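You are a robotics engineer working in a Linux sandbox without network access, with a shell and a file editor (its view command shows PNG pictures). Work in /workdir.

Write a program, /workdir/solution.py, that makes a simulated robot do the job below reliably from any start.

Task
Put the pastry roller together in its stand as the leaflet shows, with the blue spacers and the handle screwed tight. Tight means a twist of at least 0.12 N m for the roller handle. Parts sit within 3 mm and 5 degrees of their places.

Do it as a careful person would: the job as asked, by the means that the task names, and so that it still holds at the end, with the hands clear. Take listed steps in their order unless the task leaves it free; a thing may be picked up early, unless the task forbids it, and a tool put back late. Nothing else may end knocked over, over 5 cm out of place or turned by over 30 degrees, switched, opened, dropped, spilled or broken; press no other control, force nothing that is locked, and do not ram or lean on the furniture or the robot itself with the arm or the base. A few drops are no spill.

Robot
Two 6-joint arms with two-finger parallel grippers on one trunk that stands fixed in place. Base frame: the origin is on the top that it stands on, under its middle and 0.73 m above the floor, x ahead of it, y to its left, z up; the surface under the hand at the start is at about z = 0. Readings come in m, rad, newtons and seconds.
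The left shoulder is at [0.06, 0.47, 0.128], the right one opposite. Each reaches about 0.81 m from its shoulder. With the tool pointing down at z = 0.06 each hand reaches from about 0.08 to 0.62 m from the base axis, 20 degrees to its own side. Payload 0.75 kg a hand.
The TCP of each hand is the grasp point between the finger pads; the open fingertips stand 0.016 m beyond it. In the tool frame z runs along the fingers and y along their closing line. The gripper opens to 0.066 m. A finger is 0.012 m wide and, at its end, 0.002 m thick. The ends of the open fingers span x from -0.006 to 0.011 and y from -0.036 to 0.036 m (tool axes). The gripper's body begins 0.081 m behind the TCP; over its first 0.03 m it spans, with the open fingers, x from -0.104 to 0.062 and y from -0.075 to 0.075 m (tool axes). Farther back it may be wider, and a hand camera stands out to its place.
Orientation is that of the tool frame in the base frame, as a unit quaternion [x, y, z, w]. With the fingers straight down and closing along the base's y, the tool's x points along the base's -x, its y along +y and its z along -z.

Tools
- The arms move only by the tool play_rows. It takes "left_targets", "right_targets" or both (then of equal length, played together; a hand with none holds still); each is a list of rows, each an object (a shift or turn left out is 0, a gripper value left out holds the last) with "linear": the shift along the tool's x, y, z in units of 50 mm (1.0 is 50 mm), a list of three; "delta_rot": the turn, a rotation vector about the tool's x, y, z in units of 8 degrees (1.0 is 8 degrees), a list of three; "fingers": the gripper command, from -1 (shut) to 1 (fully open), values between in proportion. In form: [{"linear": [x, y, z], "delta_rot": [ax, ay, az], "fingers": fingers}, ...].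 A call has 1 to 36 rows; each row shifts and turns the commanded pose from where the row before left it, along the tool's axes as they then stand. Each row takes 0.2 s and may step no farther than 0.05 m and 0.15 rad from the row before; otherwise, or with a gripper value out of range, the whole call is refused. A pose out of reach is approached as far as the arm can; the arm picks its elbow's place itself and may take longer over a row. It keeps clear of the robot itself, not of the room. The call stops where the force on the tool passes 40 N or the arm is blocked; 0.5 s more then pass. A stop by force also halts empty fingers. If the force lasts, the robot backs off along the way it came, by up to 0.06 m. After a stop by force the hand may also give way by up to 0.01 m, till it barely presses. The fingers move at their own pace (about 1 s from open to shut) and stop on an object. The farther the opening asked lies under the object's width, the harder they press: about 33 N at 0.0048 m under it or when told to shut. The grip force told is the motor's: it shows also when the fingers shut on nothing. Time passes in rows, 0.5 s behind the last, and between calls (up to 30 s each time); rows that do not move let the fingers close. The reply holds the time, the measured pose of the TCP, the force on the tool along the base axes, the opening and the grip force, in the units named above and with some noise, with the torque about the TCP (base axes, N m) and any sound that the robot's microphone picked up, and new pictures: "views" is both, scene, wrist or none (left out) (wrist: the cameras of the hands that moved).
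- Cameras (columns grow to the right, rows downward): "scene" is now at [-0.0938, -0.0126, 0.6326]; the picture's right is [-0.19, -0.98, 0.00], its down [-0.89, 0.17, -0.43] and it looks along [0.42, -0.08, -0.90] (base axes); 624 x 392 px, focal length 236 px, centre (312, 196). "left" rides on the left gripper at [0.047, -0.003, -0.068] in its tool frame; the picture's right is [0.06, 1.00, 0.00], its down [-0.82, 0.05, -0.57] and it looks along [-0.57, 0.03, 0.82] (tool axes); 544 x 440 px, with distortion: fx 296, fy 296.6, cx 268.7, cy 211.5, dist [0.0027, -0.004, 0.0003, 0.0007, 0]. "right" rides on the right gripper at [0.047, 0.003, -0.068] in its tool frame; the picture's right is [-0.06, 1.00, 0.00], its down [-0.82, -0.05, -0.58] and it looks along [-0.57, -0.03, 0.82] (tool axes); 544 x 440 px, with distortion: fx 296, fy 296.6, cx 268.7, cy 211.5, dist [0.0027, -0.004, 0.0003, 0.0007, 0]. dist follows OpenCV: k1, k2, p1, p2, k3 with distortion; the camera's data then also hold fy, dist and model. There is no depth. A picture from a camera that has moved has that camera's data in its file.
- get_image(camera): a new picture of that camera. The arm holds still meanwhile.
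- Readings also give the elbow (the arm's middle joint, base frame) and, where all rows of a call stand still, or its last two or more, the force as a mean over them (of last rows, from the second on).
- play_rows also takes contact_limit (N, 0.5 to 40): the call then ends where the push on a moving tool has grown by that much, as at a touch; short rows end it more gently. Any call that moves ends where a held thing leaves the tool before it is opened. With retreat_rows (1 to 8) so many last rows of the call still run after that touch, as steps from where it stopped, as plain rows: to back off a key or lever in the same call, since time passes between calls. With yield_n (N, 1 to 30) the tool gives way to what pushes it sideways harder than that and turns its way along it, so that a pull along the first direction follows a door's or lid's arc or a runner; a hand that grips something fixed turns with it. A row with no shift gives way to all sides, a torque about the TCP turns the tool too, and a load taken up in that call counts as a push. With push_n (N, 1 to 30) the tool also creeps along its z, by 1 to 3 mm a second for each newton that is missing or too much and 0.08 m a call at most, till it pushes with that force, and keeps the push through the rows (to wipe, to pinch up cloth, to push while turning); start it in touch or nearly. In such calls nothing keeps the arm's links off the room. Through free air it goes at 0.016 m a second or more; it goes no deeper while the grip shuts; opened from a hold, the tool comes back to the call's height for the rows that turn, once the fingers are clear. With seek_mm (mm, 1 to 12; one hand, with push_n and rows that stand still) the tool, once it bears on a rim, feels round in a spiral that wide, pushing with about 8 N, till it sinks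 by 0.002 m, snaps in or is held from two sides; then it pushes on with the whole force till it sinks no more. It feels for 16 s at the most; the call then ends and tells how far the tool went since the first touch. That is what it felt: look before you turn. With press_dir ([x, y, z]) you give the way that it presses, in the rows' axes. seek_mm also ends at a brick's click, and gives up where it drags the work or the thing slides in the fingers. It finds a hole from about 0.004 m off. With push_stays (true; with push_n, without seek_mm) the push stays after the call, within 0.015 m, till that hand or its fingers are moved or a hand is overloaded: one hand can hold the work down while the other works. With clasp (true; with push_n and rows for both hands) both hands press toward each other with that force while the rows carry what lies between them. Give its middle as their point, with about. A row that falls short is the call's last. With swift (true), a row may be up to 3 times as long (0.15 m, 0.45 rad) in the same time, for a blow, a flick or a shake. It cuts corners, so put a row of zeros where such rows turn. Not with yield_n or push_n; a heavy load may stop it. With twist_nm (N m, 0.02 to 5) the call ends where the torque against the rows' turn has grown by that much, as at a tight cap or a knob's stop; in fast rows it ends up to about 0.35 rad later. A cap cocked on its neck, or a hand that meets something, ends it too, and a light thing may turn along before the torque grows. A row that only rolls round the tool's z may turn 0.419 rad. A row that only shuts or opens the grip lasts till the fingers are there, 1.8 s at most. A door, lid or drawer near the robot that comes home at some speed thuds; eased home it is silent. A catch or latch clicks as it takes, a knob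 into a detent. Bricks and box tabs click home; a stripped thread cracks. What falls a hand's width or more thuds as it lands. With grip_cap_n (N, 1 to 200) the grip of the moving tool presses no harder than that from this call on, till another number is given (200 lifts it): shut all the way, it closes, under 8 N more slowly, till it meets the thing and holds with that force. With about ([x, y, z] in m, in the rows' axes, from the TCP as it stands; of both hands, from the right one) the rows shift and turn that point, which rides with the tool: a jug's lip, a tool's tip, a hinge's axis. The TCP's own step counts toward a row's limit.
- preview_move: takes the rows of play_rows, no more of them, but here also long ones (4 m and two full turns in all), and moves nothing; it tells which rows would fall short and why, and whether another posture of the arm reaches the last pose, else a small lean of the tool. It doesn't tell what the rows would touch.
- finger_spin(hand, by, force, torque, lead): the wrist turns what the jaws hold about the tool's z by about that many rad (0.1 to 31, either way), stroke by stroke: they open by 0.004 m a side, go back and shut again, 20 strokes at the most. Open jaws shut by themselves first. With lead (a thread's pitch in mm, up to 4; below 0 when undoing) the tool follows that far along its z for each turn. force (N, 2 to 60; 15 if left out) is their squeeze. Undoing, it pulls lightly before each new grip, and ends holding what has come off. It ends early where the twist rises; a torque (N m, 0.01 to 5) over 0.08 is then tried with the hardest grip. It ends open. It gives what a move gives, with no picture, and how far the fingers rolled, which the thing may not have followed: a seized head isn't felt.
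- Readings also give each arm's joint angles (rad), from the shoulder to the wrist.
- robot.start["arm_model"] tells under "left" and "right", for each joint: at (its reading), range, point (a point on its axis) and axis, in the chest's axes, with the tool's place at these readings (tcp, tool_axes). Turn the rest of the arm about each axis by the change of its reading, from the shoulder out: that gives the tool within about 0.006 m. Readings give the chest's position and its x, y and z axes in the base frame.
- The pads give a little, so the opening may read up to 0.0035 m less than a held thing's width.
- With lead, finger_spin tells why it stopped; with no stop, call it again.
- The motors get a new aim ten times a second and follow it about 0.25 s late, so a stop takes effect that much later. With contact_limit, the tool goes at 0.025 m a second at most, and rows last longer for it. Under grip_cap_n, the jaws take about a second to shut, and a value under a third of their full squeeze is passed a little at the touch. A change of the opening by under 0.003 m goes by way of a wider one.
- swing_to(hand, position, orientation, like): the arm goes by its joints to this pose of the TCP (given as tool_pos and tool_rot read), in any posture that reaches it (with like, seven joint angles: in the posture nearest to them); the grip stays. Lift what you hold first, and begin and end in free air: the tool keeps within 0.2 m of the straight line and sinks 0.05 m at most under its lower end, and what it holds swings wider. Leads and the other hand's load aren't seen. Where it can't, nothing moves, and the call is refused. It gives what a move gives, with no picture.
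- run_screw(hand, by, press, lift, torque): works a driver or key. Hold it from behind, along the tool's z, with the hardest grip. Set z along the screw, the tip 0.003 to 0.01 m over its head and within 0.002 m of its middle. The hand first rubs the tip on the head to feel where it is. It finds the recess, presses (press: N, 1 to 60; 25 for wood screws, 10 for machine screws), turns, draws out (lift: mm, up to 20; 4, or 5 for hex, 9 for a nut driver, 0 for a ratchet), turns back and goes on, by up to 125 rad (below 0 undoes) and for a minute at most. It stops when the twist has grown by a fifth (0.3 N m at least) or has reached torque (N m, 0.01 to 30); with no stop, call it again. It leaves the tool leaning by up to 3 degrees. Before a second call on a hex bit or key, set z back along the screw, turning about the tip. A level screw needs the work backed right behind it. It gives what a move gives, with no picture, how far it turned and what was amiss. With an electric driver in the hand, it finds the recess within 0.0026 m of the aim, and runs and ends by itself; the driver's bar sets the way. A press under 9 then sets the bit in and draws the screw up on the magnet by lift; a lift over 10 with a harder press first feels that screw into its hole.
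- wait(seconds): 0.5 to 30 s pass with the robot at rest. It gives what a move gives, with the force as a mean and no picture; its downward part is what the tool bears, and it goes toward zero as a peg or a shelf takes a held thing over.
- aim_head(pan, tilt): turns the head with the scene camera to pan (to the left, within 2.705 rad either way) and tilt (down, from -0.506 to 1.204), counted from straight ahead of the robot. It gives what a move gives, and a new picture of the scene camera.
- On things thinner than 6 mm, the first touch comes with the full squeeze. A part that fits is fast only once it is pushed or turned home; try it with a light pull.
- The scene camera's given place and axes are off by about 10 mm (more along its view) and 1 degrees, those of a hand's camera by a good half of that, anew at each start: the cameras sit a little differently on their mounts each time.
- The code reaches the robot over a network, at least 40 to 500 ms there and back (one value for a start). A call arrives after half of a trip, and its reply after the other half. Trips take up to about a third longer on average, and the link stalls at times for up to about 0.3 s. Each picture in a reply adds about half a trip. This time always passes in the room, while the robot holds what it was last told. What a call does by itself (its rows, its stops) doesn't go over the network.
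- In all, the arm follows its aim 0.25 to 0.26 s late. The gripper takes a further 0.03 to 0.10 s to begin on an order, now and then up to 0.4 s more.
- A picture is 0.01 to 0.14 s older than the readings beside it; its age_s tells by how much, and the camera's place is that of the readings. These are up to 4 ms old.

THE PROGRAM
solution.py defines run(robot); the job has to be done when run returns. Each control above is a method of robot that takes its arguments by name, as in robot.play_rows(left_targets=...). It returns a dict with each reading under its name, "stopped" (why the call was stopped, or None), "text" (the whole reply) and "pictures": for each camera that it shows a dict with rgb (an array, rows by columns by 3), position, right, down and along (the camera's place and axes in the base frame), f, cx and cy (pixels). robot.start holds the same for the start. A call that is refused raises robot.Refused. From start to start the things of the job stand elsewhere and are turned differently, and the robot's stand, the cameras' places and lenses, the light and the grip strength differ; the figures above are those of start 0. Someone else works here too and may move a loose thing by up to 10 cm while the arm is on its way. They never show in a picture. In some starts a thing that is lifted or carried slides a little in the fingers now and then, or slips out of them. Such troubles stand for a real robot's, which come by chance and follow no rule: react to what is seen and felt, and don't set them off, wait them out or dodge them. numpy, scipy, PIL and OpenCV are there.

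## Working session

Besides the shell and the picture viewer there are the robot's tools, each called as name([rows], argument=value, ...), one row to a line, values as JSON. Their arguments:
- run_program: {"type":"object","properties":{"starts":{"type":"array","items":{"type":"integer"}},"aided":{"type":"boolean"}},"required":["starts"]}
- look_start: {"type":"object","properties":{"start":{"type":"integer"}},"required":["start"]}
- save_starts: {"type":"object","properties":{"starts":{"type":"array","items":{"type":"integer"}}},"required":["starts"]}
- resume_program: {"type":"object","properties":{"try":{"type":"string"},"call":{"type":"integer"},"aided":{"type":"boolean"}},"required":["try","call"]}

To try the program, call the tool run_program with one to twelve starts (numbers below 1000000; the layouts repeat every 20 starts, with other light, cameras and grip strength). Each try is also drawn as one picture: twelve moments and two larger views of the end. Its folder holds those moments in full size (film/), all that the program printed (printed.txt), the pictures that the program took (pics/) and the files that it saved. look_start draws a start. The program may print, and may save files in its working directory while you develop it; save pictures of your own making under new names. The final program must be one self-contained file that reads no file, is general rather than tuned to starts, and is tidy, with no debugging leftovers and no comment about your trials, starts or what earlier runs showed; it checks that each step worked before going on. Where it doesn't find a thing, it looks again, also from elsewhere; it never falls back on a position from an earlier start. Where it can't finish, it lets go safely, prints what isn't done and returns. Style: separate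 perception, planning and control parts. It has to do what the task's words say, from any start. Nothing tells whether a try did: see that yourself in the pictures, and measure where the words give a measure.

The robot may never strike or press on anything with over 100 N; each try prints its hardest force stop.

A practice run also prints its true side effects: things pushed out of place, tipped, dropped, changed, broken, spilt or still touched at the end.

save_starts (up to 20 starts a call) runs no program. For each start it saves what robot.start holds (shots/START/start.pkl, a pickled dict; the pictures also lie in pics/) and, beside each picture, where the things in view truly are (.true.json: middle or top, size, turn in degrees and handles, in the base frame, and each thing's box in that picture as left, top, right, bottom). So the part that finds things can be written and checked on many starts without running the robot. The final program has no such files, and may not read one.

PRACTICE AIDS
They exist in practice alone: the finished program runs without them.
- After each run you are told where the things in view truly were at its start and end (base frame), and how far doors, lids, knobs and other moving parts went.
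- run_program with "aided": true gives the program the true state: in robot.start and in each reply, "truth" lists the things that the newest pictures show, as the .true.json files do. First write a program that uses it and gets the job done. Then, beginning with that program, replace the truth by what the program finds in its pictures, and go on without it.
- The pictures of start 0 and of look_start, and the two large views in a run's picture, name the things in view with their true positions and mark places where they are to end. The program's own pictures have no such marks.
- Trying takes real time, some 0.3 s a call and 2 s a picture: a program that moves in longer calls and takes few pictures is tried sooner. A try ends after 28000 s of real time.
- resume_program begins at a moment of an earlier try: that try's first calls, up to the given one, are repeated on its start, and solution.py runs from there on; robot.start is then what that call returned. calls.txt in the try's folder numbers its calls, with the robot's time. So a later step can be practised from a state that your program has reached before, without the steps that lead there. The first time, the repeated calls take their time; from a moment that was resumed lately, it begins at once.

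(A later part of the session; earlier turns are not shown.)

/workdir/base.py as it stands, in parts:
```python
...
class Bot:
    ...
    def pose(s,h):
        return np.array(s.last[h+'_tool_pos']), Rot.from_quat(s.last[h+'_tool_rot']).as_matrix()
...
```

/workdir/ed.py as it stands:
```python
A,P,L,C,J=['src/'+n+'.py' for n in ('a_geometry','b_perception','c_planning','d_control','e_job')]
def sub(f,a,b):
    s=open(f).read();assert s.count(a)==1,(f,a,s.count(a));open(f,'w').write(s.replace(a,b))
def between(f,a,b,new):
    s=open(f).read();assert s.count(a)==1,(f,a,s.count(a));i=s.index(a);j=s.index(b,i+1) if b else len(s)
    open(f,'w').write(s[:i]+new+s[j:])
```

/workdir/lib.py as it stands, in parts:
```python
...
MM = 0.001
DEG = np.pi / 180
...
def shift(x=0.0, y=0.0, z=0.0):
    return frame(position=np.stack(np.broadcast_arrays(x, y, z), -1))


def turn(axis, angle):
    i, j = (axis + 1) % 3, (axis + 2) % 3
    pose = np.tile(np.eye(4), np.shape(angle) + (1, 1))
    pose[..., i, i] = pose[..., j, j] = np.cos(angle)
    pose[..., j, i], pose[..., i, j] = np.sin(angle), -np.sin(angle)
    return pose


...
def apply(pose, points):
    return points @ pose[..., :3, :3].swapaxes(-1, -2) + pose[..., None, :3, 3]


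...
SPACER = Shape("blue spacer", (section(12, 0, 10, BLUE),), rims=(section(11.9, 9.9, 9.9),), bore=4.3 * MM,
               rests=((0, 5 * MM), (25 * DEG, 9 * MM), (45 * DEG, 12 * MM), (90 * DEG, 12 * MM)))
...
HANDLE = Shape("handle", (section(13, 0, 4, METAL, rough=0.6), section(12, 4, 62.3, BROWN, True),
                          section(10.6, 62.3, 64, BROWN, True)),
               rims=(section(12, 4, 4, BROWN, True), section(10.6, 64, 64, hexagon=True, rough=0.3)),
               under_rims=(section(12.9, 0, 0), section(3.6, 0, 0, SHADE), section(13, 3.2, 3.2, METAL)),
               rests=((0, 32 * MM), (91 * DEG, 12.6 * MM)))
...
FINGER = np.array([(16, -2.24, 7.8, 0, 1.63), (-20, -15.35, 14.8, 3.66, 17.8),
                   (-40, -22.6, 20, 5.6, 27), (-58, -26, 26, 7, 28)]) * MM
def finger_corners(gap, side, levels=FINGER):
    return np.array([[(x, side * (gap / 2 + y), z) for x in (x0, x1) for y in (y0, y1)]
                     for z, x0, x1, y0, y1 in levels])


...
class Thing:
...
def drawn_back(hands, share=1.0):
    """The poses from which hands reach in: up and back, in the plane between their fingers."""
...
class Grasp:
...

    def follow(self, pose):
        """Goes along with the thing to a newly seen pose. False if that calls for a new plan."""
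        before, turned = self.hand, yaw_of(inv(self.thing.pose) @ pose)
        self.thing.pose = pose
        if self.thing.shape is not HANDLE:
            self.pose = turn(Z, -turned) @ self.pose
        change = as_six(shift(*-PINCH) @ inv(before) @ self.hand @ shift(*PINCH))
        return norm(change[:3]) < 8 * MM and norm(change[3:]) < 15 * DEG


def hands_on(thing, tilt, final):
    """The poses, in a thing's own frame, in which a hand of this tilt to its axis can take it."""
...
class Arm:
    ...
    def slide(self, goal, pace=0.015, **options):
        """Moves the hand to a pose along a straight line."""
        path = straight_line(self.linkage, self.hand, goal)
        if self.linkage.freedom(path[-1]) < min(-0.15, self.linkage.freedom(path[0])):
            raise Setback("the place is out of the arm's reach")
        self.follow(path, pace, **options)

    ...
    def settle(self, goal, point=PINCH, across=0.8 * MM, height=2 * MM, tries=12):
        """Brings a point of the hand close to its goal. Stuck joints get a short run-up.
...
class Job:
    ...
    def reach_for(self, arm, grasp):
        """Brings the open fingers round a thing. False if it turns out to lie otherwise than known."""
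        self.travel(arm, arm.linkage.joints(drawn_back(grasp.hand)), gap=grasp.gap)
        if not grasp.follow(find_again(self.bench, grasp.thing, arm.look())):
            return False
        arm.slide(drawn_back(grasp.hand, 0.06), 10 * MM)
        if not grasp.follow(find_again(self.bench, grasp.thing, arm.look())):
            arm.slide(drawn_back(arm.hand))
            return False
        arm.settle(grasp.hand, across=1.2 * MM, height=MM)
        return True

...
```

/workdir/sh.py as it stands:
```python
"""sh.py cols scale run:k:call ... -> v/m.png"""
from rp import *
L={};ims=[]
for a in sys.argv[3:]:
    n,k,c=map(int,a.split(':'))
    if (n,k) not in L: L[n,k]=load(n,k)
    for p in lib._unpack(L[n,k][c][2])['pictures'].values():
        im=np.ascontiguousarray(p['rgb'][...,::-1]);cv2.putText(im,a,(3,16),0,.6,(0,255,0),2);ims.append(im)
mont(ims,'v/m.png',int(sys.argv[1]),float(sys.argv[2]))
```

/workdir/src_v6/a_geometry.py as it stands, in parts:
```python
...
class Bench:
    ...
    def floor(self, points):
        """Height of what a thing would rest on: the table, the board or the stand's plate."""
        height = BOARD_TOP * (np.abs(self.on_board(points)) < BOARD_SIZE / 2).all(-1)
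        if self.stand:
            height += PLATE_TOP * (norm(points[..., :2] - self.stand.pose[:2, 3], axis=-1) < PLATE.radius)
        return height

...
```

View /workdir/runs/028_start199/film.png

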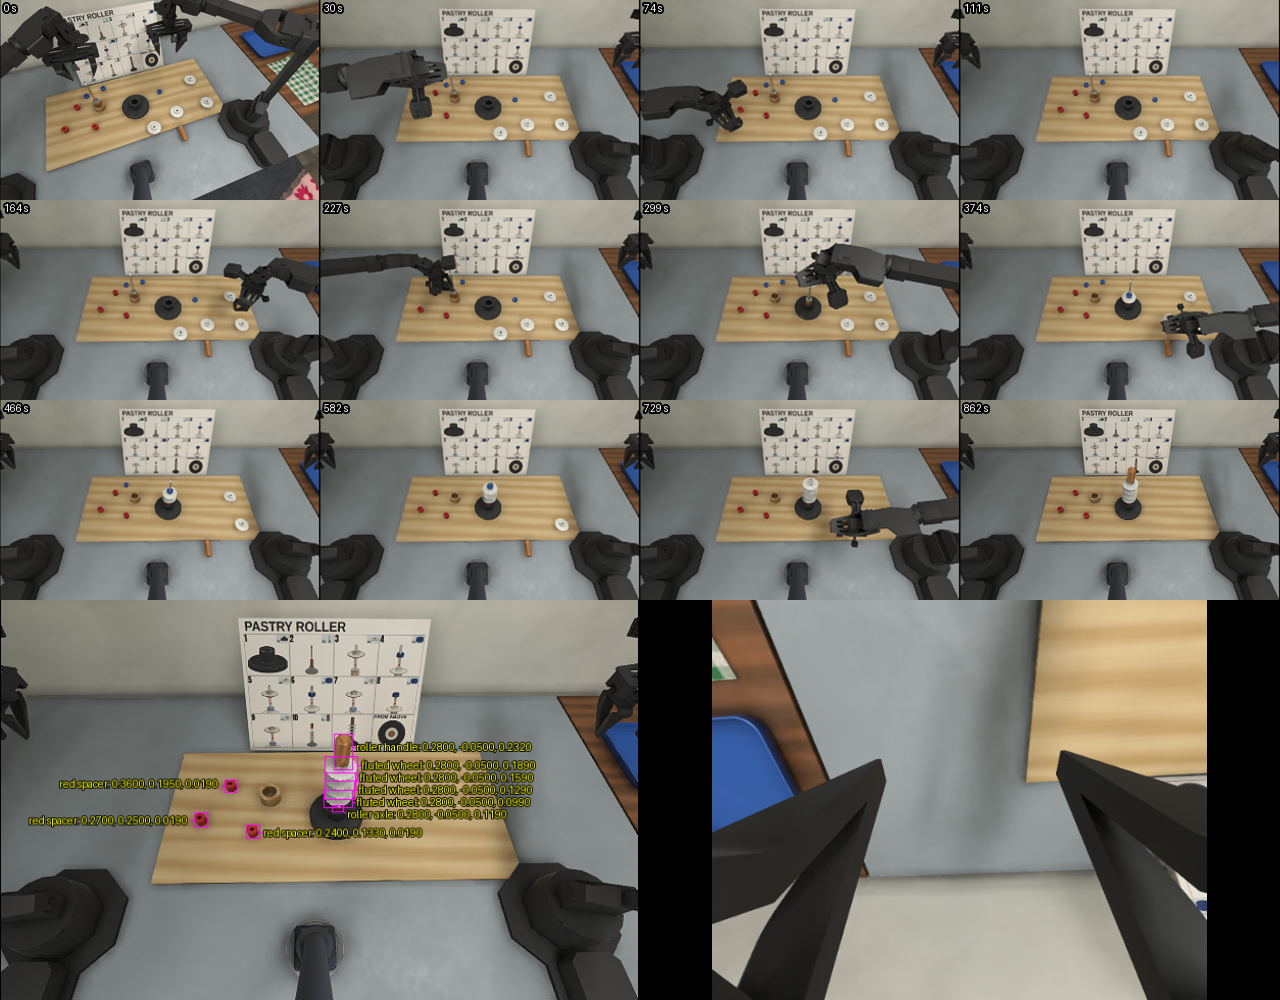

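```bash
cd /workdir && export OMP_NUM_THREADS=1; python3 hp.py 28 199 252 262; grep -E "fetch handle|LANDED" runs/028_start*/dbg.txt | cut -c1-200; python3 sh.py 2 1 28:199:254 28:199:256; cat hp.py
```

```text
252 play_rows 1 [246.32 -60.35 246.62] z [ 0.42  0.27 -0.87] x [0.74 0.45 0.49] [0.1, -1.2, -8.0] [ 1.31 -0.01  1.56 -0.39  1.22 -2.34]
253 play_rows 14 [  66.1  -214.79   60.55] z [ 0.49  0.42 -0.77] x [ 0.87 -0.27  0.4 ] [-6.4, 9.5, -0.6] [ 2.16 -0.28  2.62 -0.94  0.95 -0.22]
254 play_rows 1 [  66.1  -214.89   60.45] z [ 0.49  0.42 -0.77] x [ 0.87 -0.27  0.4 ] [-5.6, 8.4, -0.3] [ 2.16 -0.28  2.62 -0.94  0.95 -0.22]
255 play_rows 10 [ 102.99 -191.79   14.66] z [ 0.42  0.44 -0.79] x [ 0.9  -0.24  0.35] [-2.0, 1.3, 6.2] [ 1.87 -0.14  2.69 -1.25  0.62 -0.09]
256 play_rows 1 [ 103.   -192.1    14.46] z [ 0.42  0.44 -0.79] x [ 0.9  -0.24  0.35] [-2.1, 1.0, 5.7] [ 1.87 -0.14  2.69 -1.25  0.62 -0.08]
257 play_rows 6 [ 104.34 -185.01   14.37] z [ 0.43  0.45 -0.78] x [ 0.9  -0.25  0.35] [0.7, 5.6, -2.5] [ 1.86 -0.11  2.67 -1.28  0.61 -0.06]
258 swing_to 0 [ 104.22 -185.21   14.36] z [ 0.43  0.45 -0.78] x [ 0.9  -0.24  0.35] [-2.8, -2.8, 1.2] [ 1.86 -0.11  2.67 -1.28  0.61 -0.07]
259 play_rows 30 [ 301.23 -499.46  247.49] z [-0.  0. -1.] x [-1.    0.01  0.  ] [1.3, -0.1, -8.6] [-0.15 -0.38  1.84 -0.03  1.7  -0.16]
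260 aim_head 0 [ 301.33 -499.56  247.99] z [-0.  0. -1.] x [-1.    0.01  0.  ] [1.4, 0.8, -6.6] [-0.15 -0.38  1.84 -0.03  1.7  -0.16]
261 play_rows 36 [ 137.92 -168.72  155.56] z [ 0.17  0.37 -0.91] x [0.46 0.79 0.4 ] [3.1, 11.7, 3.9] [ 1.4  -0.44  2.25 -0.16  0.93 -2.75]
262 play_rows 4 [ 117.95 -161.91  151.96] z [ 0.14  0.4  -0.91] x [0.27 0.86 0.42] [2.1, 10.8, 4.1] [ 1.47 -0.44  2.28 -0.16  0.89 -2.89]
runs/028_start199/dbg.txt:[252] fetch handle right False [  99.6  -191.05   12.31] 91.37 tilt -63.00 44.00 [ 1.91 -0.06  2.67 -1.3   0.69  0.  ]
runs/028_start199/dbg.txt:[268] fetch handle right False [  99.65 -191.04   11.91] 90.87 tilt -55.00 35.00 [ 1.8   0.4   2.   -0.5   1.44 -1.24]
runs/028_start199/dbg.txt:[274] LANDED [1.53 1.96 1.11]
runs/028_start199/dbg.txt:[285] fetch handle right True [ 183.37 -173.17   41.  ] 0.00 tilt -15.00 44.00 [ 1.35  0.03  2.24 -0.37  0.85  1.55]
runs/028_start219/dbg.txt:[284] fetch handle right False [  99.17 -198.75   12.14] 91.29 tilt -55.00 35.00 [ 1.78  0.4   2.   -0.52  1.43 -1.25]
runs/028_start219/dbg.txt:[289] LANDED [2.41 2.58 1.69]
runs/028_start219/dbg.txt:[300] fetch handle right True [ 183.09 -181.63   41.  ] 0.00 tilt -15.00 44.00 [ 1.35  0.03  2.24 -0.37  0.85  1.54]
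runs/028_start230/dbg.txt:[258] fetch handle right True [ 325.81 -275.26   41.  ] 0.00 tilt -23.00 44.00 [ 0.4   0.13  2.16  0.49  0.93 -1.94]
runs/028_start230/dbg.txt:[260] fetch handle right True [ 325.72 -274.54   40.99] 0.00 tilt -23.00 44.00 [ 0.41  0.04  2.27  0.55  0.75 -1.63]
runs/028_start234/dbg.txt:[255] fetch handle right True [ 470.91 -135.94   41.  ] 0.00 tilt -15.00 44.00 [ 0.82  0.72  1.14 -0.34  1.24  1.46]
runs/028_start239/dbg.txt:[277] fetch handle right False [ 103.35 -211.68   11.34] 89.82 tilt -55.00 35.00 [ 1.82  0.41  1.98 -0.47  1.45 -1.25]
runs/028_start239/dbg.txt:[292] fetch handle right True [ 187.43 -195.62   41.  ] 0.00 tilt -15.00 44.00 [ 1.03 -0.    2.29  0.3   0.77 -1.34]
runs/028_start259/dbg.txt:[261] fetch handle right False [ 102.41 -202.82   12.08] 91.37 tilt -55.00 35.00 [ 1.78  0.4   2.01 -0.52  1.43 -1.25]
runs/028_start259/dbg.txt:[267] LANDED [-0.28  1.14  2.65]
runs/028_start259/dbg.txt:[278] fetch handle right True [ 185.96 -185.6    41.  ] 0.00 tilt -15.00 44.00 [ 1.35  0.03  2.25 -0.37  0.85  1.54]
runs/028_start279/dbg.txt:[262] fetch handle right False [  90.7  -201.4    11.66] 91.46 tilt -55.00 35.00 [ 1.78  0.4   2.   -0.52  1.43 -1.25]
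runs/028_start279/dbg.txt:[267] LANDED [ 2.28 -0.56  2.61]
runs/028_start279/dbg.txt:[280] fetch handle right True [ 174.52 -184.33   41.  ] 0.00 tilt -15.00 44.00 [ 1.35  0.03  2.24 -0.37  0.85  1.54]
runs/028_start299/dbg.txt:[294] fetch handle right False [  88.55 -201.38   12.45] 91.15 tilt -55.00 44.00 [ 1.78  0.39  2.01 -0.52  1.43 -1.25]
runs/028_start299/dbg.txt:[299] LANDED [0.78 8.03 4.32]
runs/028_start299/dbg.txt:[311] fetch handle right True [ 172.77 -185.13   41.  ] 0.00 tilt -15.00 44.00 [ 1.35  0.03  2.25 -0.37  0.85  1.53]
import os;os.environ['DEVPRINT']=''
from rp import *
n,s,a,b=map(int,sys.argv[1:5])
cks=sorted(int(f.split('_')[-1][:-4]) for f in glob.glob(folder(n,s)+'/ck_*'))
job,view,log=at(n,cks[0],s)
for i in range(a,b+1):
    nm,k,r=log[i];h='left' if 'left_targets' in k or k.get('hand')=='left' else 'right'
    arm=job.arms[h=='right'];arm.reply=r
    print(i,nm,len(k.get(h+'_targets',[])),apply(arm.hand,PINCH[None])[0]*1000,'z',arm.hand[:3,2],'x',arm.hand[:3,0],r[h+'_contact_force'],arm.q)
```

View /workdir/v/m.png

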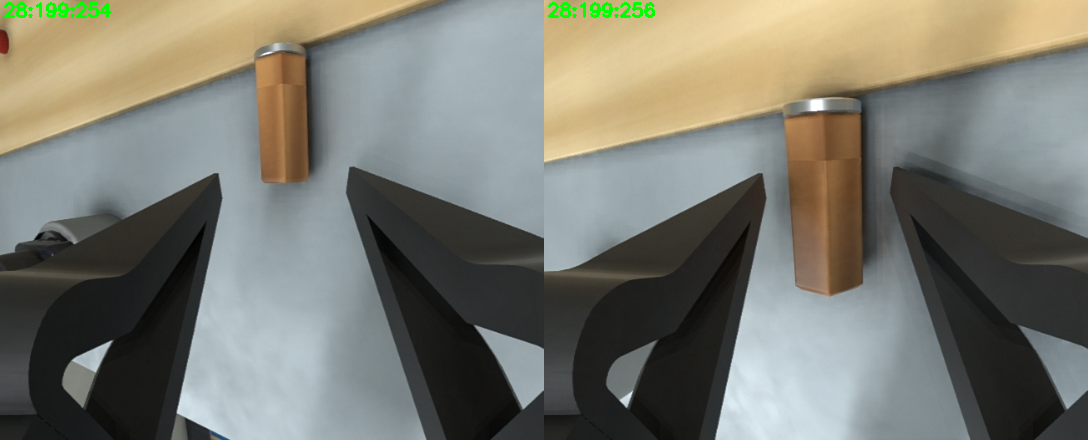

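```bash
cd /workdir && export OMP_NUM_THREADS=1; cat rp.py; grep -n "PINCH =" -B12 -A16 src/a_geometry.py; grep -n "def floor" -A14 src/*.py; cat > o50.py <<'E'
import os;os.environ['DEVPRINT']=''
from lib import *
levels = np.array([np.interp(np.linspace(-16, 58, 11) * MM, -FINGER[:, 0], column) for column in FINGER.T]).T
def low(hand,gap):
    tips = np.vstack([finger_corners(gap, side, levels).reshape(-1, 3) for side in (1, -1)])
    return apply(hand,tips)[...,2].min(-1)*1000
for t in (29,20,38,10,48,0,-20,-42):
    th=Thing(SPACER,shift())
    print('spacer',t,low(hands_on(th,t*DEG,True)[0],44*MM))
th=Thing(HANDLE,shift(z=12*MM)@turn(Y,np.pi/2)@turn(Z,0))
print(th.lying)
for gap in (44,35):
  for t in (-55,-63,-70,-85,55,63,70,85):
    print('handle',gap,t,np.round(low(th.pose@hands_on(th,t*DEG,False)[:6],gap*MM),1))
E
python3 o50.py
```

```text
"""offline helpers: replay of logs, overlays"""
import pickle,glob,sys,os
os.environ.setdefault('DEVPRINT','1')
import lib
from lib import *
from mont import mont
def load(n,k=0):
    return pickle.load(open(folder(n,k)+'/log.pkl','rb'))
def folder(n,k=0):
    return f'/workdir/runs/{int(n):03d}_start{k}' if k else sorted(glob.glob(f'/workdir/runs/{int(n):03d}_*'))[0]
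class Stop(BaseException): pass
class Replay:
    class Refused(Exception): pass
    def __init__(s,log,upto=None): s.log=log;s.i=0;s.start=lib._unpack(log[0][2]);s.upto=upto or len(log)
    def __getattr__(s,n):
        def f(**kw):
            s.i+=1
            if s.i>=s.upto: raise Stop('end')
            name,k,r=s.log[s.i]
            if name!=n or k.get('views')!=kw.get('views'): raise Stop(f'diverged at {s.i}: {n} vs {name}')
            if 'refused' in r: raise s.Refused(r['refused'])
            return lib._unpack(r)
        return f
def overlay(view,things,scale=2,others=(),crop=None,gain=1):
    im=cv2.resize(np.clip(view.image[...,::-1]*float(gain),0,255).astype(np.uint8),None,fx=scale,fy=scale,interpolation=cv2.INTER_CUBIC)
    for t in things:
        o=Outline(view,t,others)
        for p,m in zip(o.pixels,o.matched()):
            cv2.circle(im,tuple((((p+.5)*scale-.5)*16).astype(int)),16,(0,255,0) if m else (0,0,255),-1,cv2.LINE_AA,4)
    if crop is not None:
        x,y,w,h=[int(c*scale) for c in crop];im=cv2.copyMakeBorder(im,h,h,w,w,cv2.BORDER_CONSTANT)[y+h-h//2:y+h+h//2,x+w-w//2:x+w+w//2]
    return im
def truth(log):
    T={}
    for n,k,r in log:
        for t in r.get('truth',[]) or []:
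            T[(t['name'],tuple(np.round(t['centre'],3)))]=t
    return list(T.values())
def at(n,ck,k=0):
    """job restored at a checkpoint, and a function giving the view of any call"""
    log=load(n,k);d=folder(n,k)
    os.environ['OFFLINE']='1';R=Replay(log);R.i=ck;rec=lib._REC[0]=lib.Rec(R);rec.log=list(log[:ck+1])
    job=lib.restore(f'{d}/ck_{ck}.pkl')
    def view(i):
        r=lib._unpack(log[i][2]);(c,p),=r['pictures'].items();v=View(p)
        if c=='scene': v.pose=v.pose@job.head_error;return v
        a=job.arms[c=='right'];tool=frame((v.pose @ inv(a.linkage.mount))[:3, :3], r[c+"_tool_pos"])
        return v.ride(a.linkage,a.linkage.read_joints(tool),r[c+'_finger_gap'])
    return job,view,log
def unroll(v,pose,z0,z1,half=18,s=10):
    """picture resampled on the plane through the axis that faces the camera; mm grid ticks"""
    eye=(inv(pose)@v.pose)[:3,3];u=unit(np.cross(UP,eye))
    a,z=np.meshgrid(np.arange(-half,half,1/s),np.arange(z1,z0,-1/s))
    P=apply(pose,(a[...,None]*u+z[...,None]*UP)*MM)
    im=cv2.remap(np.ascontiguousarray(v.image[...,::-1]).astype(np.uint8),v.pixels(P).astype(np.float32),None,cv2.INTER_CUBIC)
    for k in range(z0,z1):
        y=int((z1-k)*s);cv2.line(im,(0,y),(14 if k%5==0 else 6,y),(255,0,0),1)
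        if k%5==0: cv2.putText(im,str(k),(14,y+4),0,.35,(255,0,0),1)
    for k in range(-half,half):
        x=int((k+half)*s);cv2.line(im,(x,0),(x,14 if k%5==0 else 6),(255,0,0),1)
    def circ(r,h,col=(0,255,0)):
        t=np.arange(0,360,8)*DEG;p=np.c_[r*np.cos(t),r*np.sin(t),np.full(len(t),h)]*MM;n=np.cross(u,UP)
        p=eye+(p-eye)*(-(eye@n)/((p-eye)@n))[:,None]
        for q in p/MM: cv2.circle(im,(int((q@u+half)*s),int((z1-q[2])*s)),1,col,-1)
    return im,circ
def topview(v,pose,z,half=14,s=16,gain=1):
    """picture resampled on the plane z (mm) of a pose; circ draws circles"""
    eye=(inv(pose)@v.pose)[:3,3]/MM
    x,y=np.meshgrid(np.arange(-half,half,1/s),np.arange(half,-half,-1/s))
    P=apply(pose,np.dstack([x,y,np.full(x.shape,z)])*MM)
    im=cv2.remap(np.ascontiguousarray(v.image[...,::-1]).astype(np.uint8),v.pixels(P).astype(np.float32),None,cv2.INTER_CUBIC)
    im=np.clip(im*float(gain),0,255).astype(np.uint8)
    def circ(r,h,col=(0,255,0)):
        t=np.arange(0,360,15)*DEG;p=np.c_[r*np.cos(t),r*np.sin(t),np.full(len(t),h)]
        p=eye+(p-eye)*(z-eye[2])/(h-eye[2])
        for q in p: cv2.circle(im,(int((q[0]+half)*s),int((half-q[1])*s)),1,col,-1)
    return im,circ
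def aims_of(log,arms,i0,i1=None):
    """per call: arm, aims of all rows, q before, q after (from rows; re-anchored at swings)"""
    out=[];P={a.name:a.linkage.read_pose(a.aim) for a in arms};L={a.name:a.linkage for a in arms}
    def q(r,n): return L[n].read_joints(frame(Rotation.from_quat(r[n+'_tool_rot']).as_matrix(),r[n+'_tool_pos']))
    last=log[i0][2]
    for i in range(i0+1,i1 or len(log)):
        n,k,r=log[i]
        if 'left_tool_pos' not in r: continue
        if n=='swing_to': P[k['hand']]=frame(Rotation.from_quat(k['orientation']).as_matrix(),k['position'])
        for h in P:
            if h+'_targets' in k:
                A=[L[h].read_joints(P[h])]
                for row in k[h+'_targets']:
                    P[h]=P[h]@nudge(np.r_[np.array(row.get('linear',[0,0,0]))*.05,np.array(row.get('delta_rot',[0,0,0]))*8*DEG]);A.append(L[h].read_joints(P[h]))
                out.append((i,h,np.array(A),q(last,h),q(r,h),np.delete(r[h+'_joint angles'],2)*L[h].signs))
        last=r
    return out
158-LEAFLET = [(shape, height * MM) for shape, height in (
159-    (AXLE, 16), (WHEEL, 80), (SPACER, 100), (WHEEL, 110), (SPACER, 130), (WHEEL, 140), (SPACER, 160),
160-    (WHEEL, 170), (HANDLE, 196))]
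161-KIT = [shape for shape, _ in LEAFLET] + 3 * [RED_SPACER]
162-THREAD_TURNS, THREAD_PITCH = 4, 1.25 * MM
163-
164-BOARD_SIZE, BOARD_TOP = np.array([0.34, 0.76]), 9 * MM
165-BOARD_CORNERS = np.c_[np.array([(1, 1), (-1, 1), (-1, -1), (1, -1)]) * BOARD_SIZE / 2, np.zeros(4)]
166-BOARD = Shape("board", lines=tuple((BOARD_CORNERS[i - 1], BOARD_CORNERS[i], np.zeros(3), WOOD)
167-                                   for i in range(4)))
168-
169-FULL_GAP = 66 * MM
170:PINCH = np.array([1.0, 0.0, 16.0]) * MM  # where a held part's axis leaves the fingertips
171-# Cross-sections of a finger in the tool frame: z, least x, greatest x, inner y, outer y.
172-FINGER = np.array([(16, -2.24, 7.8, 0, 1.63), (-20, -15.35, 14.8, 3.66, 17.8),
173-                   (-40, -22.6, 20, 5.6, 27), (-58, -26, 26, 7, 28)]) * MM
174-
175-
176-def finger_corners(gap, side, levels=FINGER):
177-    return np.array([[(x, side * (gap / 2 + y), z) for x in (x0, x1) for y in (y0, y1)]
178-                     for z, x0, x1, y0, y1 in levels])
179-
180-
181-def finger_shape(gap):
182-    """The edges of both fingertips that the hand's camera sees against the background."""
183-    lines = []
184-    for side in (1, -1):
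185-        tip, root = finger_corners(gap, side)[:2]
186-        inside = (tip.mean(0) + root.mean(0)) / 2
src/a_geometry.py:270:    def floor(self, points):
src/a_geometry.py-271-        """Height of what a thing would rest on: the table, the board or the stand's plate."""
src/a_geometry.py-272-        height = BOARD_TOP * (np.abs(self.on_board(points)) < BOARD_SIZE / 2).all(-1)
src/a_geometry.py-273-        if self.stand:
src/a_geometry.py-274-            height += PLATE_TOP * (norm(points[..., :2] - self.stand.pose[:2, 3], axis=-1) < PLATE.radius)
src/a_geometry.py-275-        return height
src/a_geometry.py-276-
src/a_geometry.py-277-    def room(self, points, skip=None):
src/a_geometry.py-278-        """Distance from each point to the things and to the leaflet that leans behind the board."""
src/a_geometry.py-279-        beyond = self.on_board(points)[..., X] - BOARD_SIZE[X] / 2
src/a_geometry.py-280-        nearest = np.maximum(0.33 * points[..., Z] - 0.94 * beyond, points[..., Z] - 0.28)
src/a_geometry.py-281-        low, high = points.reshape(-1, 3).min(0) - 0.16, points.reshape(-1, 3).max(0) + 0.16
src/a_geometry.py-282-        for thing in self.things:
src/a_geometry.py-283-            if thing is not skip and ((low < thing.middle) & (thing.middle < high))[:2].all():
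src/a_geometry.py-284-                nearest = np.minimum(nearest, distance_to(thing, points))
spacer 29 1.6292168304018682
spacer 20 2.0918547356248327
spacer 38 1.2052568199448672
spacer 10 2.6373799043591486
spacer 48 0.7922107654532405
spacer 0 3.2000000000000015
spacer -20 0.8742630253854543
spacer -42 -1.3500881232402366
True
handle 44 -55 [-75.8 -38.   -3.6  -3.6 -38.  -75.8]
handle 44 -63 [-77.6 -38.   -3.4  -3.4 -38.  -77.6]
handle 44 -70 [-78.2 -38.   -3.2  -3.2 -38.  -78.2]
handle 44 -85 [-76.1 -38.   -2.6  -2.6 -38.  -76.1]
handle 44 55 [ -5.3 -38.  -76.8 -76.8 -38.   -5.3]
handle 44 63 [ -4.8 -38.  -78.4 -78.4 -38.   -4.8]
handle 44 70 [ -4.3 -38.  -78.8 -78.8 -38.   -4.3]
handle 44 85 [ -2.9 -38.  -76.3 -76.3 -38.   -2.9]
handle 35 -55 [-73.5 -33.5  -1.3  -1.3 -33.5 -73.5]
handle 35 -63 [-75.4 -33.5  -1.2  -1.2 -33.5 -75.4]
handle 35 -70 [-75.9 -33.5  -1.   -1.  -33.5 -75.9]
handle 35 -85 [-73.9 -33.5  -0.4  -0.4 -33.5 -73.9]
handle 35 55 [ -3.1 -33.5 -74.5 -74.5 -33.5  -3.1]
handle 35 63 [ -2.6 -33.5 -76.2 -76.2 -33.5  -2.6]
handle 35 70 [ -2.  -33.5 -76.5 -76.5 -33.5  -2. ]
handle 35 85 [ -0.7 -33.5 -74.  -74.  -33.5  -0.7]
```

```bash
cd /workdir && export OMP_NUM_THREADS=1; cat > /tmp/e.py <<'E'
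from ed import *
sub(L,'''    def follow(self, pose):
        """Goes along''','''    def goal(self, bench):
        """The hand's pose, raised a little where the open fingertips would press on the floor."""
        tips = apply(self.hand, np.vstack([finger_corners(self.gap, side)[0] for side in (1, -1)]))
        too_low = (bench.floor(tips) - tips[:, Z]).max() + 0.7 * MM
        return shift(z=np.clip(too_low, 0, 4 * MM)) @ self.hand

    def follow(self, pose):
        """Goes along''')
sub(J,"arm.slide(drawn_back(grasp.hand, 0.06), 10 * MM)","arm.slide(drawn_back(grasp.goal(self.bench), 0.06), 10 * MM)")
sub(J,"arm.settle(grasp.hand, across=1.2 * MM, height=MM)","arm.settle(grasp.goal(self.bench), across=1.2 * MM, height=MM)")
E
PYTHONPATH=. python3 /tmp/e.py; cat src/a_geometry.py
```

```text
"""Assembles the pastry roller: axle into the stand, wheels and blue spacers in turn, handle on top.

The file has five parts: shapes and kinematics, perception, planning, control, and the job itself.
Poses are 4 x 4 matrices, lengths are in metres and angles in radians.
"""
from contextlib import suppress
from copy import copy
from dataclasses import dataclass, field, replace
from itertools import product

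import cv2
import numpy as np
from numpy.linalg import inv, norm
from scipy.optimize import linear_sum_assignment
from scipy.spatial.transform import Rotation

MM = 0.001
DEG = np.pi / 180
X, Y, Z = 0, 1, 2


class Setback(Exception):
    """A step did not work out; the job looks at the bench afresh and tries it again."""


class Stopped(Setback):
    """The robot ended a move by itself: on a force, on a twist, or because the load fell."""


# ======================================================================================
# Shapes and kinematics
# ======================================================================================

def frame(rotation=np.eye(3), position=(0, 0, 0)):
    rotation, position = np.asarray(rotation, float), np.asarray(position, float)
    pose = np.zeros(np.broadcast_shapes(rotation.shape[:-2], position.shape[:-1]) + (4, 4))
    pose[..., :3, :3], pose[..., :3, 3], pose[..., 3, 3] = rotation, position, 1
    return pose


def shift(x=0.0, y=0.0, z=0.0):
    return frame(position=np.stack(np.broadcast_arrays(x, y, z), -1))


def turn(axis, angle):
    i, j = (axis + 1) % 3, (axis + 2) % 3
    pose = np.tile(np.eye(4), np.shape(angle) + (1, 1))
    pose[..., i, i] = pose[..., j, j] = np.cos(angle)
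    pose[..., j, i], pose[..., i, j] = np.sin(angle), -np.sin(angle)
    return pose


def nudge(six):
    """The pose made of a shift and a rotation vector."""
    return frame(Rotation.from_rotvec(six[..., 3:]).as_matrix(), six[..., :3])


def as_six(pose):
    spin = Rotation.from_matrix(pose[..., :3, :3]).as_rotvec()
    return np.concatenate([pose[..., :3, 3], spin], -1)


def apply(pose, points):
    return points @ pose[..., :3, :3].swapaxes(-1, -2) + pose[..., None, :3, 3]


def unit(vectors):
    return vectors / (norm(vectors, axis=-1, keepdims=True) + 1e-12)


def first(pair):
    return pair[0]


def wrap(angle, period=2 * np.pi):
    return (angle + period / 2) % period - period / 2


def tilt_of(pose):
    return np.arccos(np.clip(pose[..., Z, Z], -1, 1))


def yaw_of(pose):
    return np.arctan2(pose[..., Y, X], pose[..., X, X])


def spread(across, along, tilt, yaw):
    """Standard deviations of a pose, given in millimetres and degrees about its own z axis."""
    return np.array([across * MM, across * MM, along * MM, tilt * DEG, tilt * DEG, yaw * DEG])


@dataclass(frozen=True)
class Section:
    """A round or hexagonal length of a part; radius is measured to the flats."""
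    radius: float
    low: float
    high: float
    colour: tuple = (0, 0, 0)  # RGB direction in which it stands out, zero where unknown
    hexagon: bool = False
    rough: float = 0.0


def section(radius, low, high, colour=(0, 0, 0), hexagon=False, rough=0.1):
    return Section(radius * MM, low * MM, high * MM, colour, hexagon, rough * MM)


@dataclass(frozen=True, eq=False)
class Shape:
    """A part with its origin in the middle of its foot and z along its axis."""
    name: str
    sections: tuple = ()
    rims: tuple = ()  # edges that lie inside the silhouette, seen from above
    under_rims: tuple = ()  # the same, seen from below
    bore: float = 0.0  # radius of a hole right through
    lines: tuple = ()  # straight edges as (from, to, a point on the inner side, colour)
    rests: tuple = ()  # the ways it can lie, as (tilt, height of its coloured part's middle)

    @property
    def height(self):
        return max((part.high for part in self.sections), default=0)

    @property
    def hexagonal(self):
        return any(s.hexagon for s in self.sections + self.rims)


WHITE, BLACK, BLUE, RED = (0, .3, 1), (-1, -.6, 0), (-1, -.3, .6), (.4, -1, -.2)
BROWN, WOOD, METAL, SHADE = (.85, -1, -.2), (1, .2, -1), (-.7, .1, 1), (-1, -1, -1)
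GLINT = (1, 1, 1)  # for shiny things, whose edges show as any change of hue rather than of brightness

WHEEL = Shape("wheel", (section(10.9, 0, 20, WHITE), section(27.7, 9.5, 10.5, WHITE, rough=0.4)),
              rims=(section(10.8, 19.7, 19.7),), bore=4.3 * MM,
              rests=((0, 10 * MM), (28 * DEG, 14 * MM)))
SPACER = Shape("blue spacer", (section(12, 0, 10, BLUE),), rims=(section(11.9, 9.9, 9.9),), bore=4.3 * MM,
               rests=((0, 5 * MM), (25 * DEG, 9 * MM), (45 * DEG, 12 * MM), (90 * DEG, 12 * MM)))
RED_SPACER = Shape("red spacer", (section(12, 0, 20, RED),), rests=((0, 10 * MM),))
PLATE, PLATE_TOP = section(60, 0, 12, BLACK), 16 * MM  # it rises from its rim
STAND = Shape("stand", (PLATE, section(24, 12, 50, BLACK)),
              rims=(section(14.8, 50, 50, hexagon=True),), rests=((0, 25 * MM),))
HANDLE = Shape("handle", (section(13, 0, 4, METAL, rough=0.6), section(12, 4, 62.3, BROWN, True),
                          section(10.6, 62.3, 64, BROWN, True)),
               rims=(section(12, 4, 4, BROWN, True), section(10.6, 64, 64, hexagon=True, rough=0.3)),
               under_rims=(section(12.9, 0, 0), section(3.6, 0, 0, SHADE), section(13, 3.2, 3.2, METAL)),
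               rests=((0, 32 * MM), (91 * DEG, 12.6 * MM)))
AXLE = Shape("axle", (section(10.5, 0, 2, BROWN, True), section(11.8, 2, 60, BROWN, True, 0.25),
                      section(13, 60.2, 63.2), section(4, 60, 174, GLINT, rough=0.3),
                      section(3.75, 174, 188, rough=0.2), section(2.9, 188, 189)),
             rims=(section(13, 60.2, 60.2, METAL), section(2.9, 189, 189)),
             rests=((0, 32 * MM),))
# A fallen axle lies flat, has its rod or its grip on something else, or leans in the socket's mouth.
TUMBLES = ((92 * DEG, 13 * MM), (76 * DEG, 19 * MM), (104 * DEG, 42 * MM), (22 * DEG, 62 * MM))
TIP = Shape("axle's tip", (section(3.7, -15, -1), section(2.9, -1, 0)))
CUP = Shape("cup", (section(23.3, 0, 30, SHADE),), rests=((0, 15 * MM),))
MAST = Shape("mast", (section(45, 0, 40), section(30, 40, 300)))
ARM_BASE = Shape("arm base", (section(103, 0, 190),))

# The leaflet's steps: each part, and the height in the stand at which its foot comes to rest.
LEAFLET = [(shape, height * MM) for shape, height in (
    (AXLE, 16), (WHEEL, 80), (SPACER, 100), (WHEEL, 110), (SPACER, 130), (WHEEL, 140), (SPACER, 160),
    (WHEEL, 170), (HANDLE, 196))]
KIT = [shape for shape, _ in LEAFLET] + 3 * [RED_SPACER]
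THREAD_TURNS, THREAD_PITCH = 4, 1.25 * MM

BOARD_SIZE, BOARD_TOP = np.array([0.34, 0.76]), 9 * MM
BOARD_CORNERS = np.c_[np.array([(1, 1), (-1, 1), (-1, -1), (1, -1)]) * BOARD_SIZE / 2, np.zeros(4)]
BOARD = Shape("board", lines=tuple((BOARD_CORNERS[i - 1], BOARD_CORNERS[i], np.zeros(3), WOOD)
                                   for i in range(4)))

FULL_GAP = 66 * MM
PINCH = np.array([1.0, 0.0, 16.0]) * MM  # where a held part's axis leaves the fingertips
# Cross-sections of a finger in the tool frame: z, least x, greatest x, inner y, outer y.
FINGER = np.array([(16, -2.24, 7.8, 0, 1.63), (-20, -15.35, 14.8, 3.66, 17.8),
                   (-40, -22.6, 20, 5.6, 27), (-58, -26, 26, 7, 28)]) * MM


def finger_corners(gap, side, levels=FINGER):
    return np.array([[(x, side * (gap / 2 + y), z) for x in (x0, x1) for y in (y0, y1)]
                     for z, x0, x1, y0, y1 in levels])


def finger_shape(gap):
    """The edges of both fingertips that the hand's camera sees against the background."""
    lines = []
    for side in (1, -1):
        tip, root = finger_corners(gap, side)[:2]
        inside = (tip.mean(0) + root.mean(0)) / 2
        lines += [(a, b, inside, SHADE)
                  for a, b in ((tip[0], root[0]), (tip[0], tip[2]), (tip[3], root[3]))]
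    return Shape("fingers", lines=tuple(lines))


@dataclass(eq=False)
class Thing:
    shape: Shape
    pose: np.ndarray

    @property
    def middle(self):
        return (self.pose @ shift(z=self.shape.height / 2))[:3, 3]

    @property
    def upright(self):
        return tilt_of(self.pose) < 10 * DEG

    @property
    def lying(self):
        return tilt_of(self.pose) > 55 * DEG

    @property
    def tumbled(self):
        return self.shape is AXLE and not self.upright


def distance_to(thing, points):
    local = apply(inv(thing.pose), points)
    radial, z = norm(local[..., :2], axis=-1), local[..., Z]
    nearest = np.inf
    for part in thing.shape.sections:
        out = radial - part.radius * (1.155 if part.hexagon else 1)
        over = np.maximum(part.low - z, z - part.high)
        outside = np.hypot(np.maximum(out, 0), np.maximum(over, 0))
        nearest = np.minimum(nearest, outside + np.minimum(np.maximum(out, over), 0))
    return nearest


@dataclass
class Bench:
    """What is known to be on the table."""
    board: Thing
    fixed: list  # the robot's own parts and the axle's cup
    stand: Thing = None
    built: list = field(default_factory=list)  # what sits in the stand, from the axle up
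    loose: list = field(default_factory=list)

    @property
    def things(self):
        return self.fixed + [self.stand] * bool(self.stand) + self.built + self.loose

    @property
    def entry(self):
        """Where the next part's foot enters: the socket's mouth, or else the axle's tip."""
        host = self.built[0] if self.built else self.stand
        return host.pose @ shift(z=host.shape.height)

    @property
    def seat(self):
        """Where the next part's foot comes to rest."""
        return self.stand.pose @ shift(z=LEAFLET[len(self.built)][1])

    @property
    def complete(self):
        """Whether all the parts that are still needed have been found."""
        needed = [shape for shape, _ in LEAFLET[len(self.built):]]
        return all(len(self.of(shape)) >= needed.count(shape) for shape in needed)

    def of(self, shape):
        return [thing for thing in self.loose if thing.shape is shape]

    def without(self, thing):
        return replace(self, loose=[other for other in self.loose if other is not thing])

    def move_stand(self, pose):
        for thing in self.built:
            thing.pose = pose @ inv(self.stand.pose) @ thing.pose
        self.stand.pose = pose

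    def on_board(self, points):
        return (points - self.board.pose[:3, 3]) @ self.board.pose[:3, :2]

    def floor(self, points):
        """Height of what a thing would rest on: the table, the board or the stand's plate."""
        height = BOARD_TOP * (np.abs(self.on_board(points)) < BOARD_SIZE / 2).all(-1)
        if self.stand:
            height += PLATE_TOP * (norm(points[..., :2] - self.stand.pose[:2, 3], axis=-1) < PLATE.radius)
        return height

    def room(self, points, skip=None):
        """Distance from each point to the things and to the leaflet that leans behind the board."""
        beyond = self.on_board(points)[..., X] - BOARD_SIZE[X] / 2
        nearest = np.maximum(0.33 * points[..., Z] - 0.94 * beyond, points[..., Z] - 0.28)
        low, high = points.reshape(-1, 3).min(0) - 0.16, points.reshape(-1, 3).max(0) + 0.16
        for thing in self.things:
            if thing is not skip and ((low < thing.middle) & (thing.middle < high))[:2].all():
                nearest = np.minimum(nearest, distance_to(thing, points))
        return nearest


class Linkage:
    """One arm: the pose that its joints read as, and the pose that hand and camera truly have."""

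    # Spread of the errors: base pose, joint zeros, sag of shoulder and elbow, camera mount.
    ERROR_SPREAD = np.r_[spread(5, 3, .4, .4), np.full(6, .03), .03, .03, spread(2, 2, .6, .6)]

    def __init__(self, model, chest, mount):
        points = np.array(model["point"]) + chest
        upper = points[3] - points[1]
        outward = np.cross(model["axis"][1], (0, 0, 1))
        self.shoulder = points[1]
        self.upper, self.fore = norm(upper), norm(points[5] - points[3])
        self.palm = norm(np.add(model["tcp"], chest) - points[5])
        self.crook = np.arctan2(upper @ outward, upper[Z]) - model["at"][1]
        self.signs = np.where([1, 0, 0, 1, 0, 1], np.sign(model["axis"][0][Z]), 1)
        self.limits = np.delete(np.array(model["range"]), 2, 0)
        self.mount = mount  # the camera in the tool frame, as read
        self.jaws = inv(mount)  # the tool frame in the camera, as seen
        self.errors = np.zeros(len(self.ERROR_SPREAD))

    def elbow(self, q):
        return (shift(*self.shoulder) @ turn(Z, q[..., 0]) @ turn(Y, q[..., 1] + self.crook)
                @ shift(z=self.upper) @ turn(Y, q[..., 2] - self.crook))

    def read_pose(self, q):
        return (self.elbow(q) @ shift(z=self.fore) @ turn(Z, q[..., 3]) @ turn(Y, q[..., 4])
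                @ shift(z=self.palm) @ turn(Z, q[..., 5]))

    def read_joints(self, pose):
        """The elbow-up posture that reads as this pose."""
        wrist = pose[..., :3, 3] - self.palm * pose[..., :3, Z] - self.shoulder
        far = norm(wrist, axis=-1)
        cosine = (far ** 2 - self.upper ** 2 - self.fore ** 2) / (2 * self.upper * self.fore)
        bend = np.arccos(np.clip(cosine, -1, 1))
        lift = np.arctan2(self.fore * np.sin(bend), self.upper + self.fore * np.cos(bend))
        q = np.zeros(np.shape(far) + (6,))
        q[..., 0] = np.arctan2(wrist[..., Y], wrist[..., X])
        q[..., 1] = np.arccos(wrist[..., Z] / far) - lift - self.crook
        q[..., 2] = bend + self.crook
        rest = inv(self.elbow(q)) @ pose
        q[..., 3] = np.arctan2(rest[..., Y, Z], rest[..., X, Z])
        q[..., 4] = tilt_of(rest)
        q[..., 5] = np.arctan2(rest[..., Z, Y], -rest[..., Z, X])
        return q

    def levers(self, q):
        """How far the wrist hangs out from the shoulder and from the elbow."""
        fore = self.fore * np.sin(q[..., 1] + q[..., 2])
        return np.stack([fore + self.upper * np.sin(q[..., 1] + self.crook), fore], -1)

    def camera(self, q, errors=None):
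        errors = self.errors if errors is None else errors
        true = q + errors[6:12]
        true[..., 1:3] += errors[12:14] * self.levers(q)
        foot = shift(*self.shoulder[:2])
        base = foot @ nudge(errors[:6]) @ inv(foot)
        return base @ self.read_pose(true) @ self.mount @ nudge(errors[14:])

    def hand(self, q):
        return self.camera(q) @ self.jaws

    def joints(self, hand):
        """The posture in which the hand truly has this pose."""
        q = self.read_joints(hand)
        for _ in range(4):
            q = self.read_joints(hand @ inv(self.hand(q)) @ self.read_pose(q))
        return q

    def freedom(self, q):
        """Angle left before a joint limit, a stretched elbow or a straight wrist."""
        low = np.maximum(self.limits[:, 0] + .05, (-2.4, -1.0, .5, -2.0, .35, -np.pi))
        high = np.minimum(self.limits[:, 1] - .05, (2.4, np.pi, 2.85, 2.0, np.pi, np.pi))
        folded = (self.levers(q)[..., 0] - 0.12) * 5
        return np.minimum(np.minimum(q - low, high - q).min(-1), folded)
```

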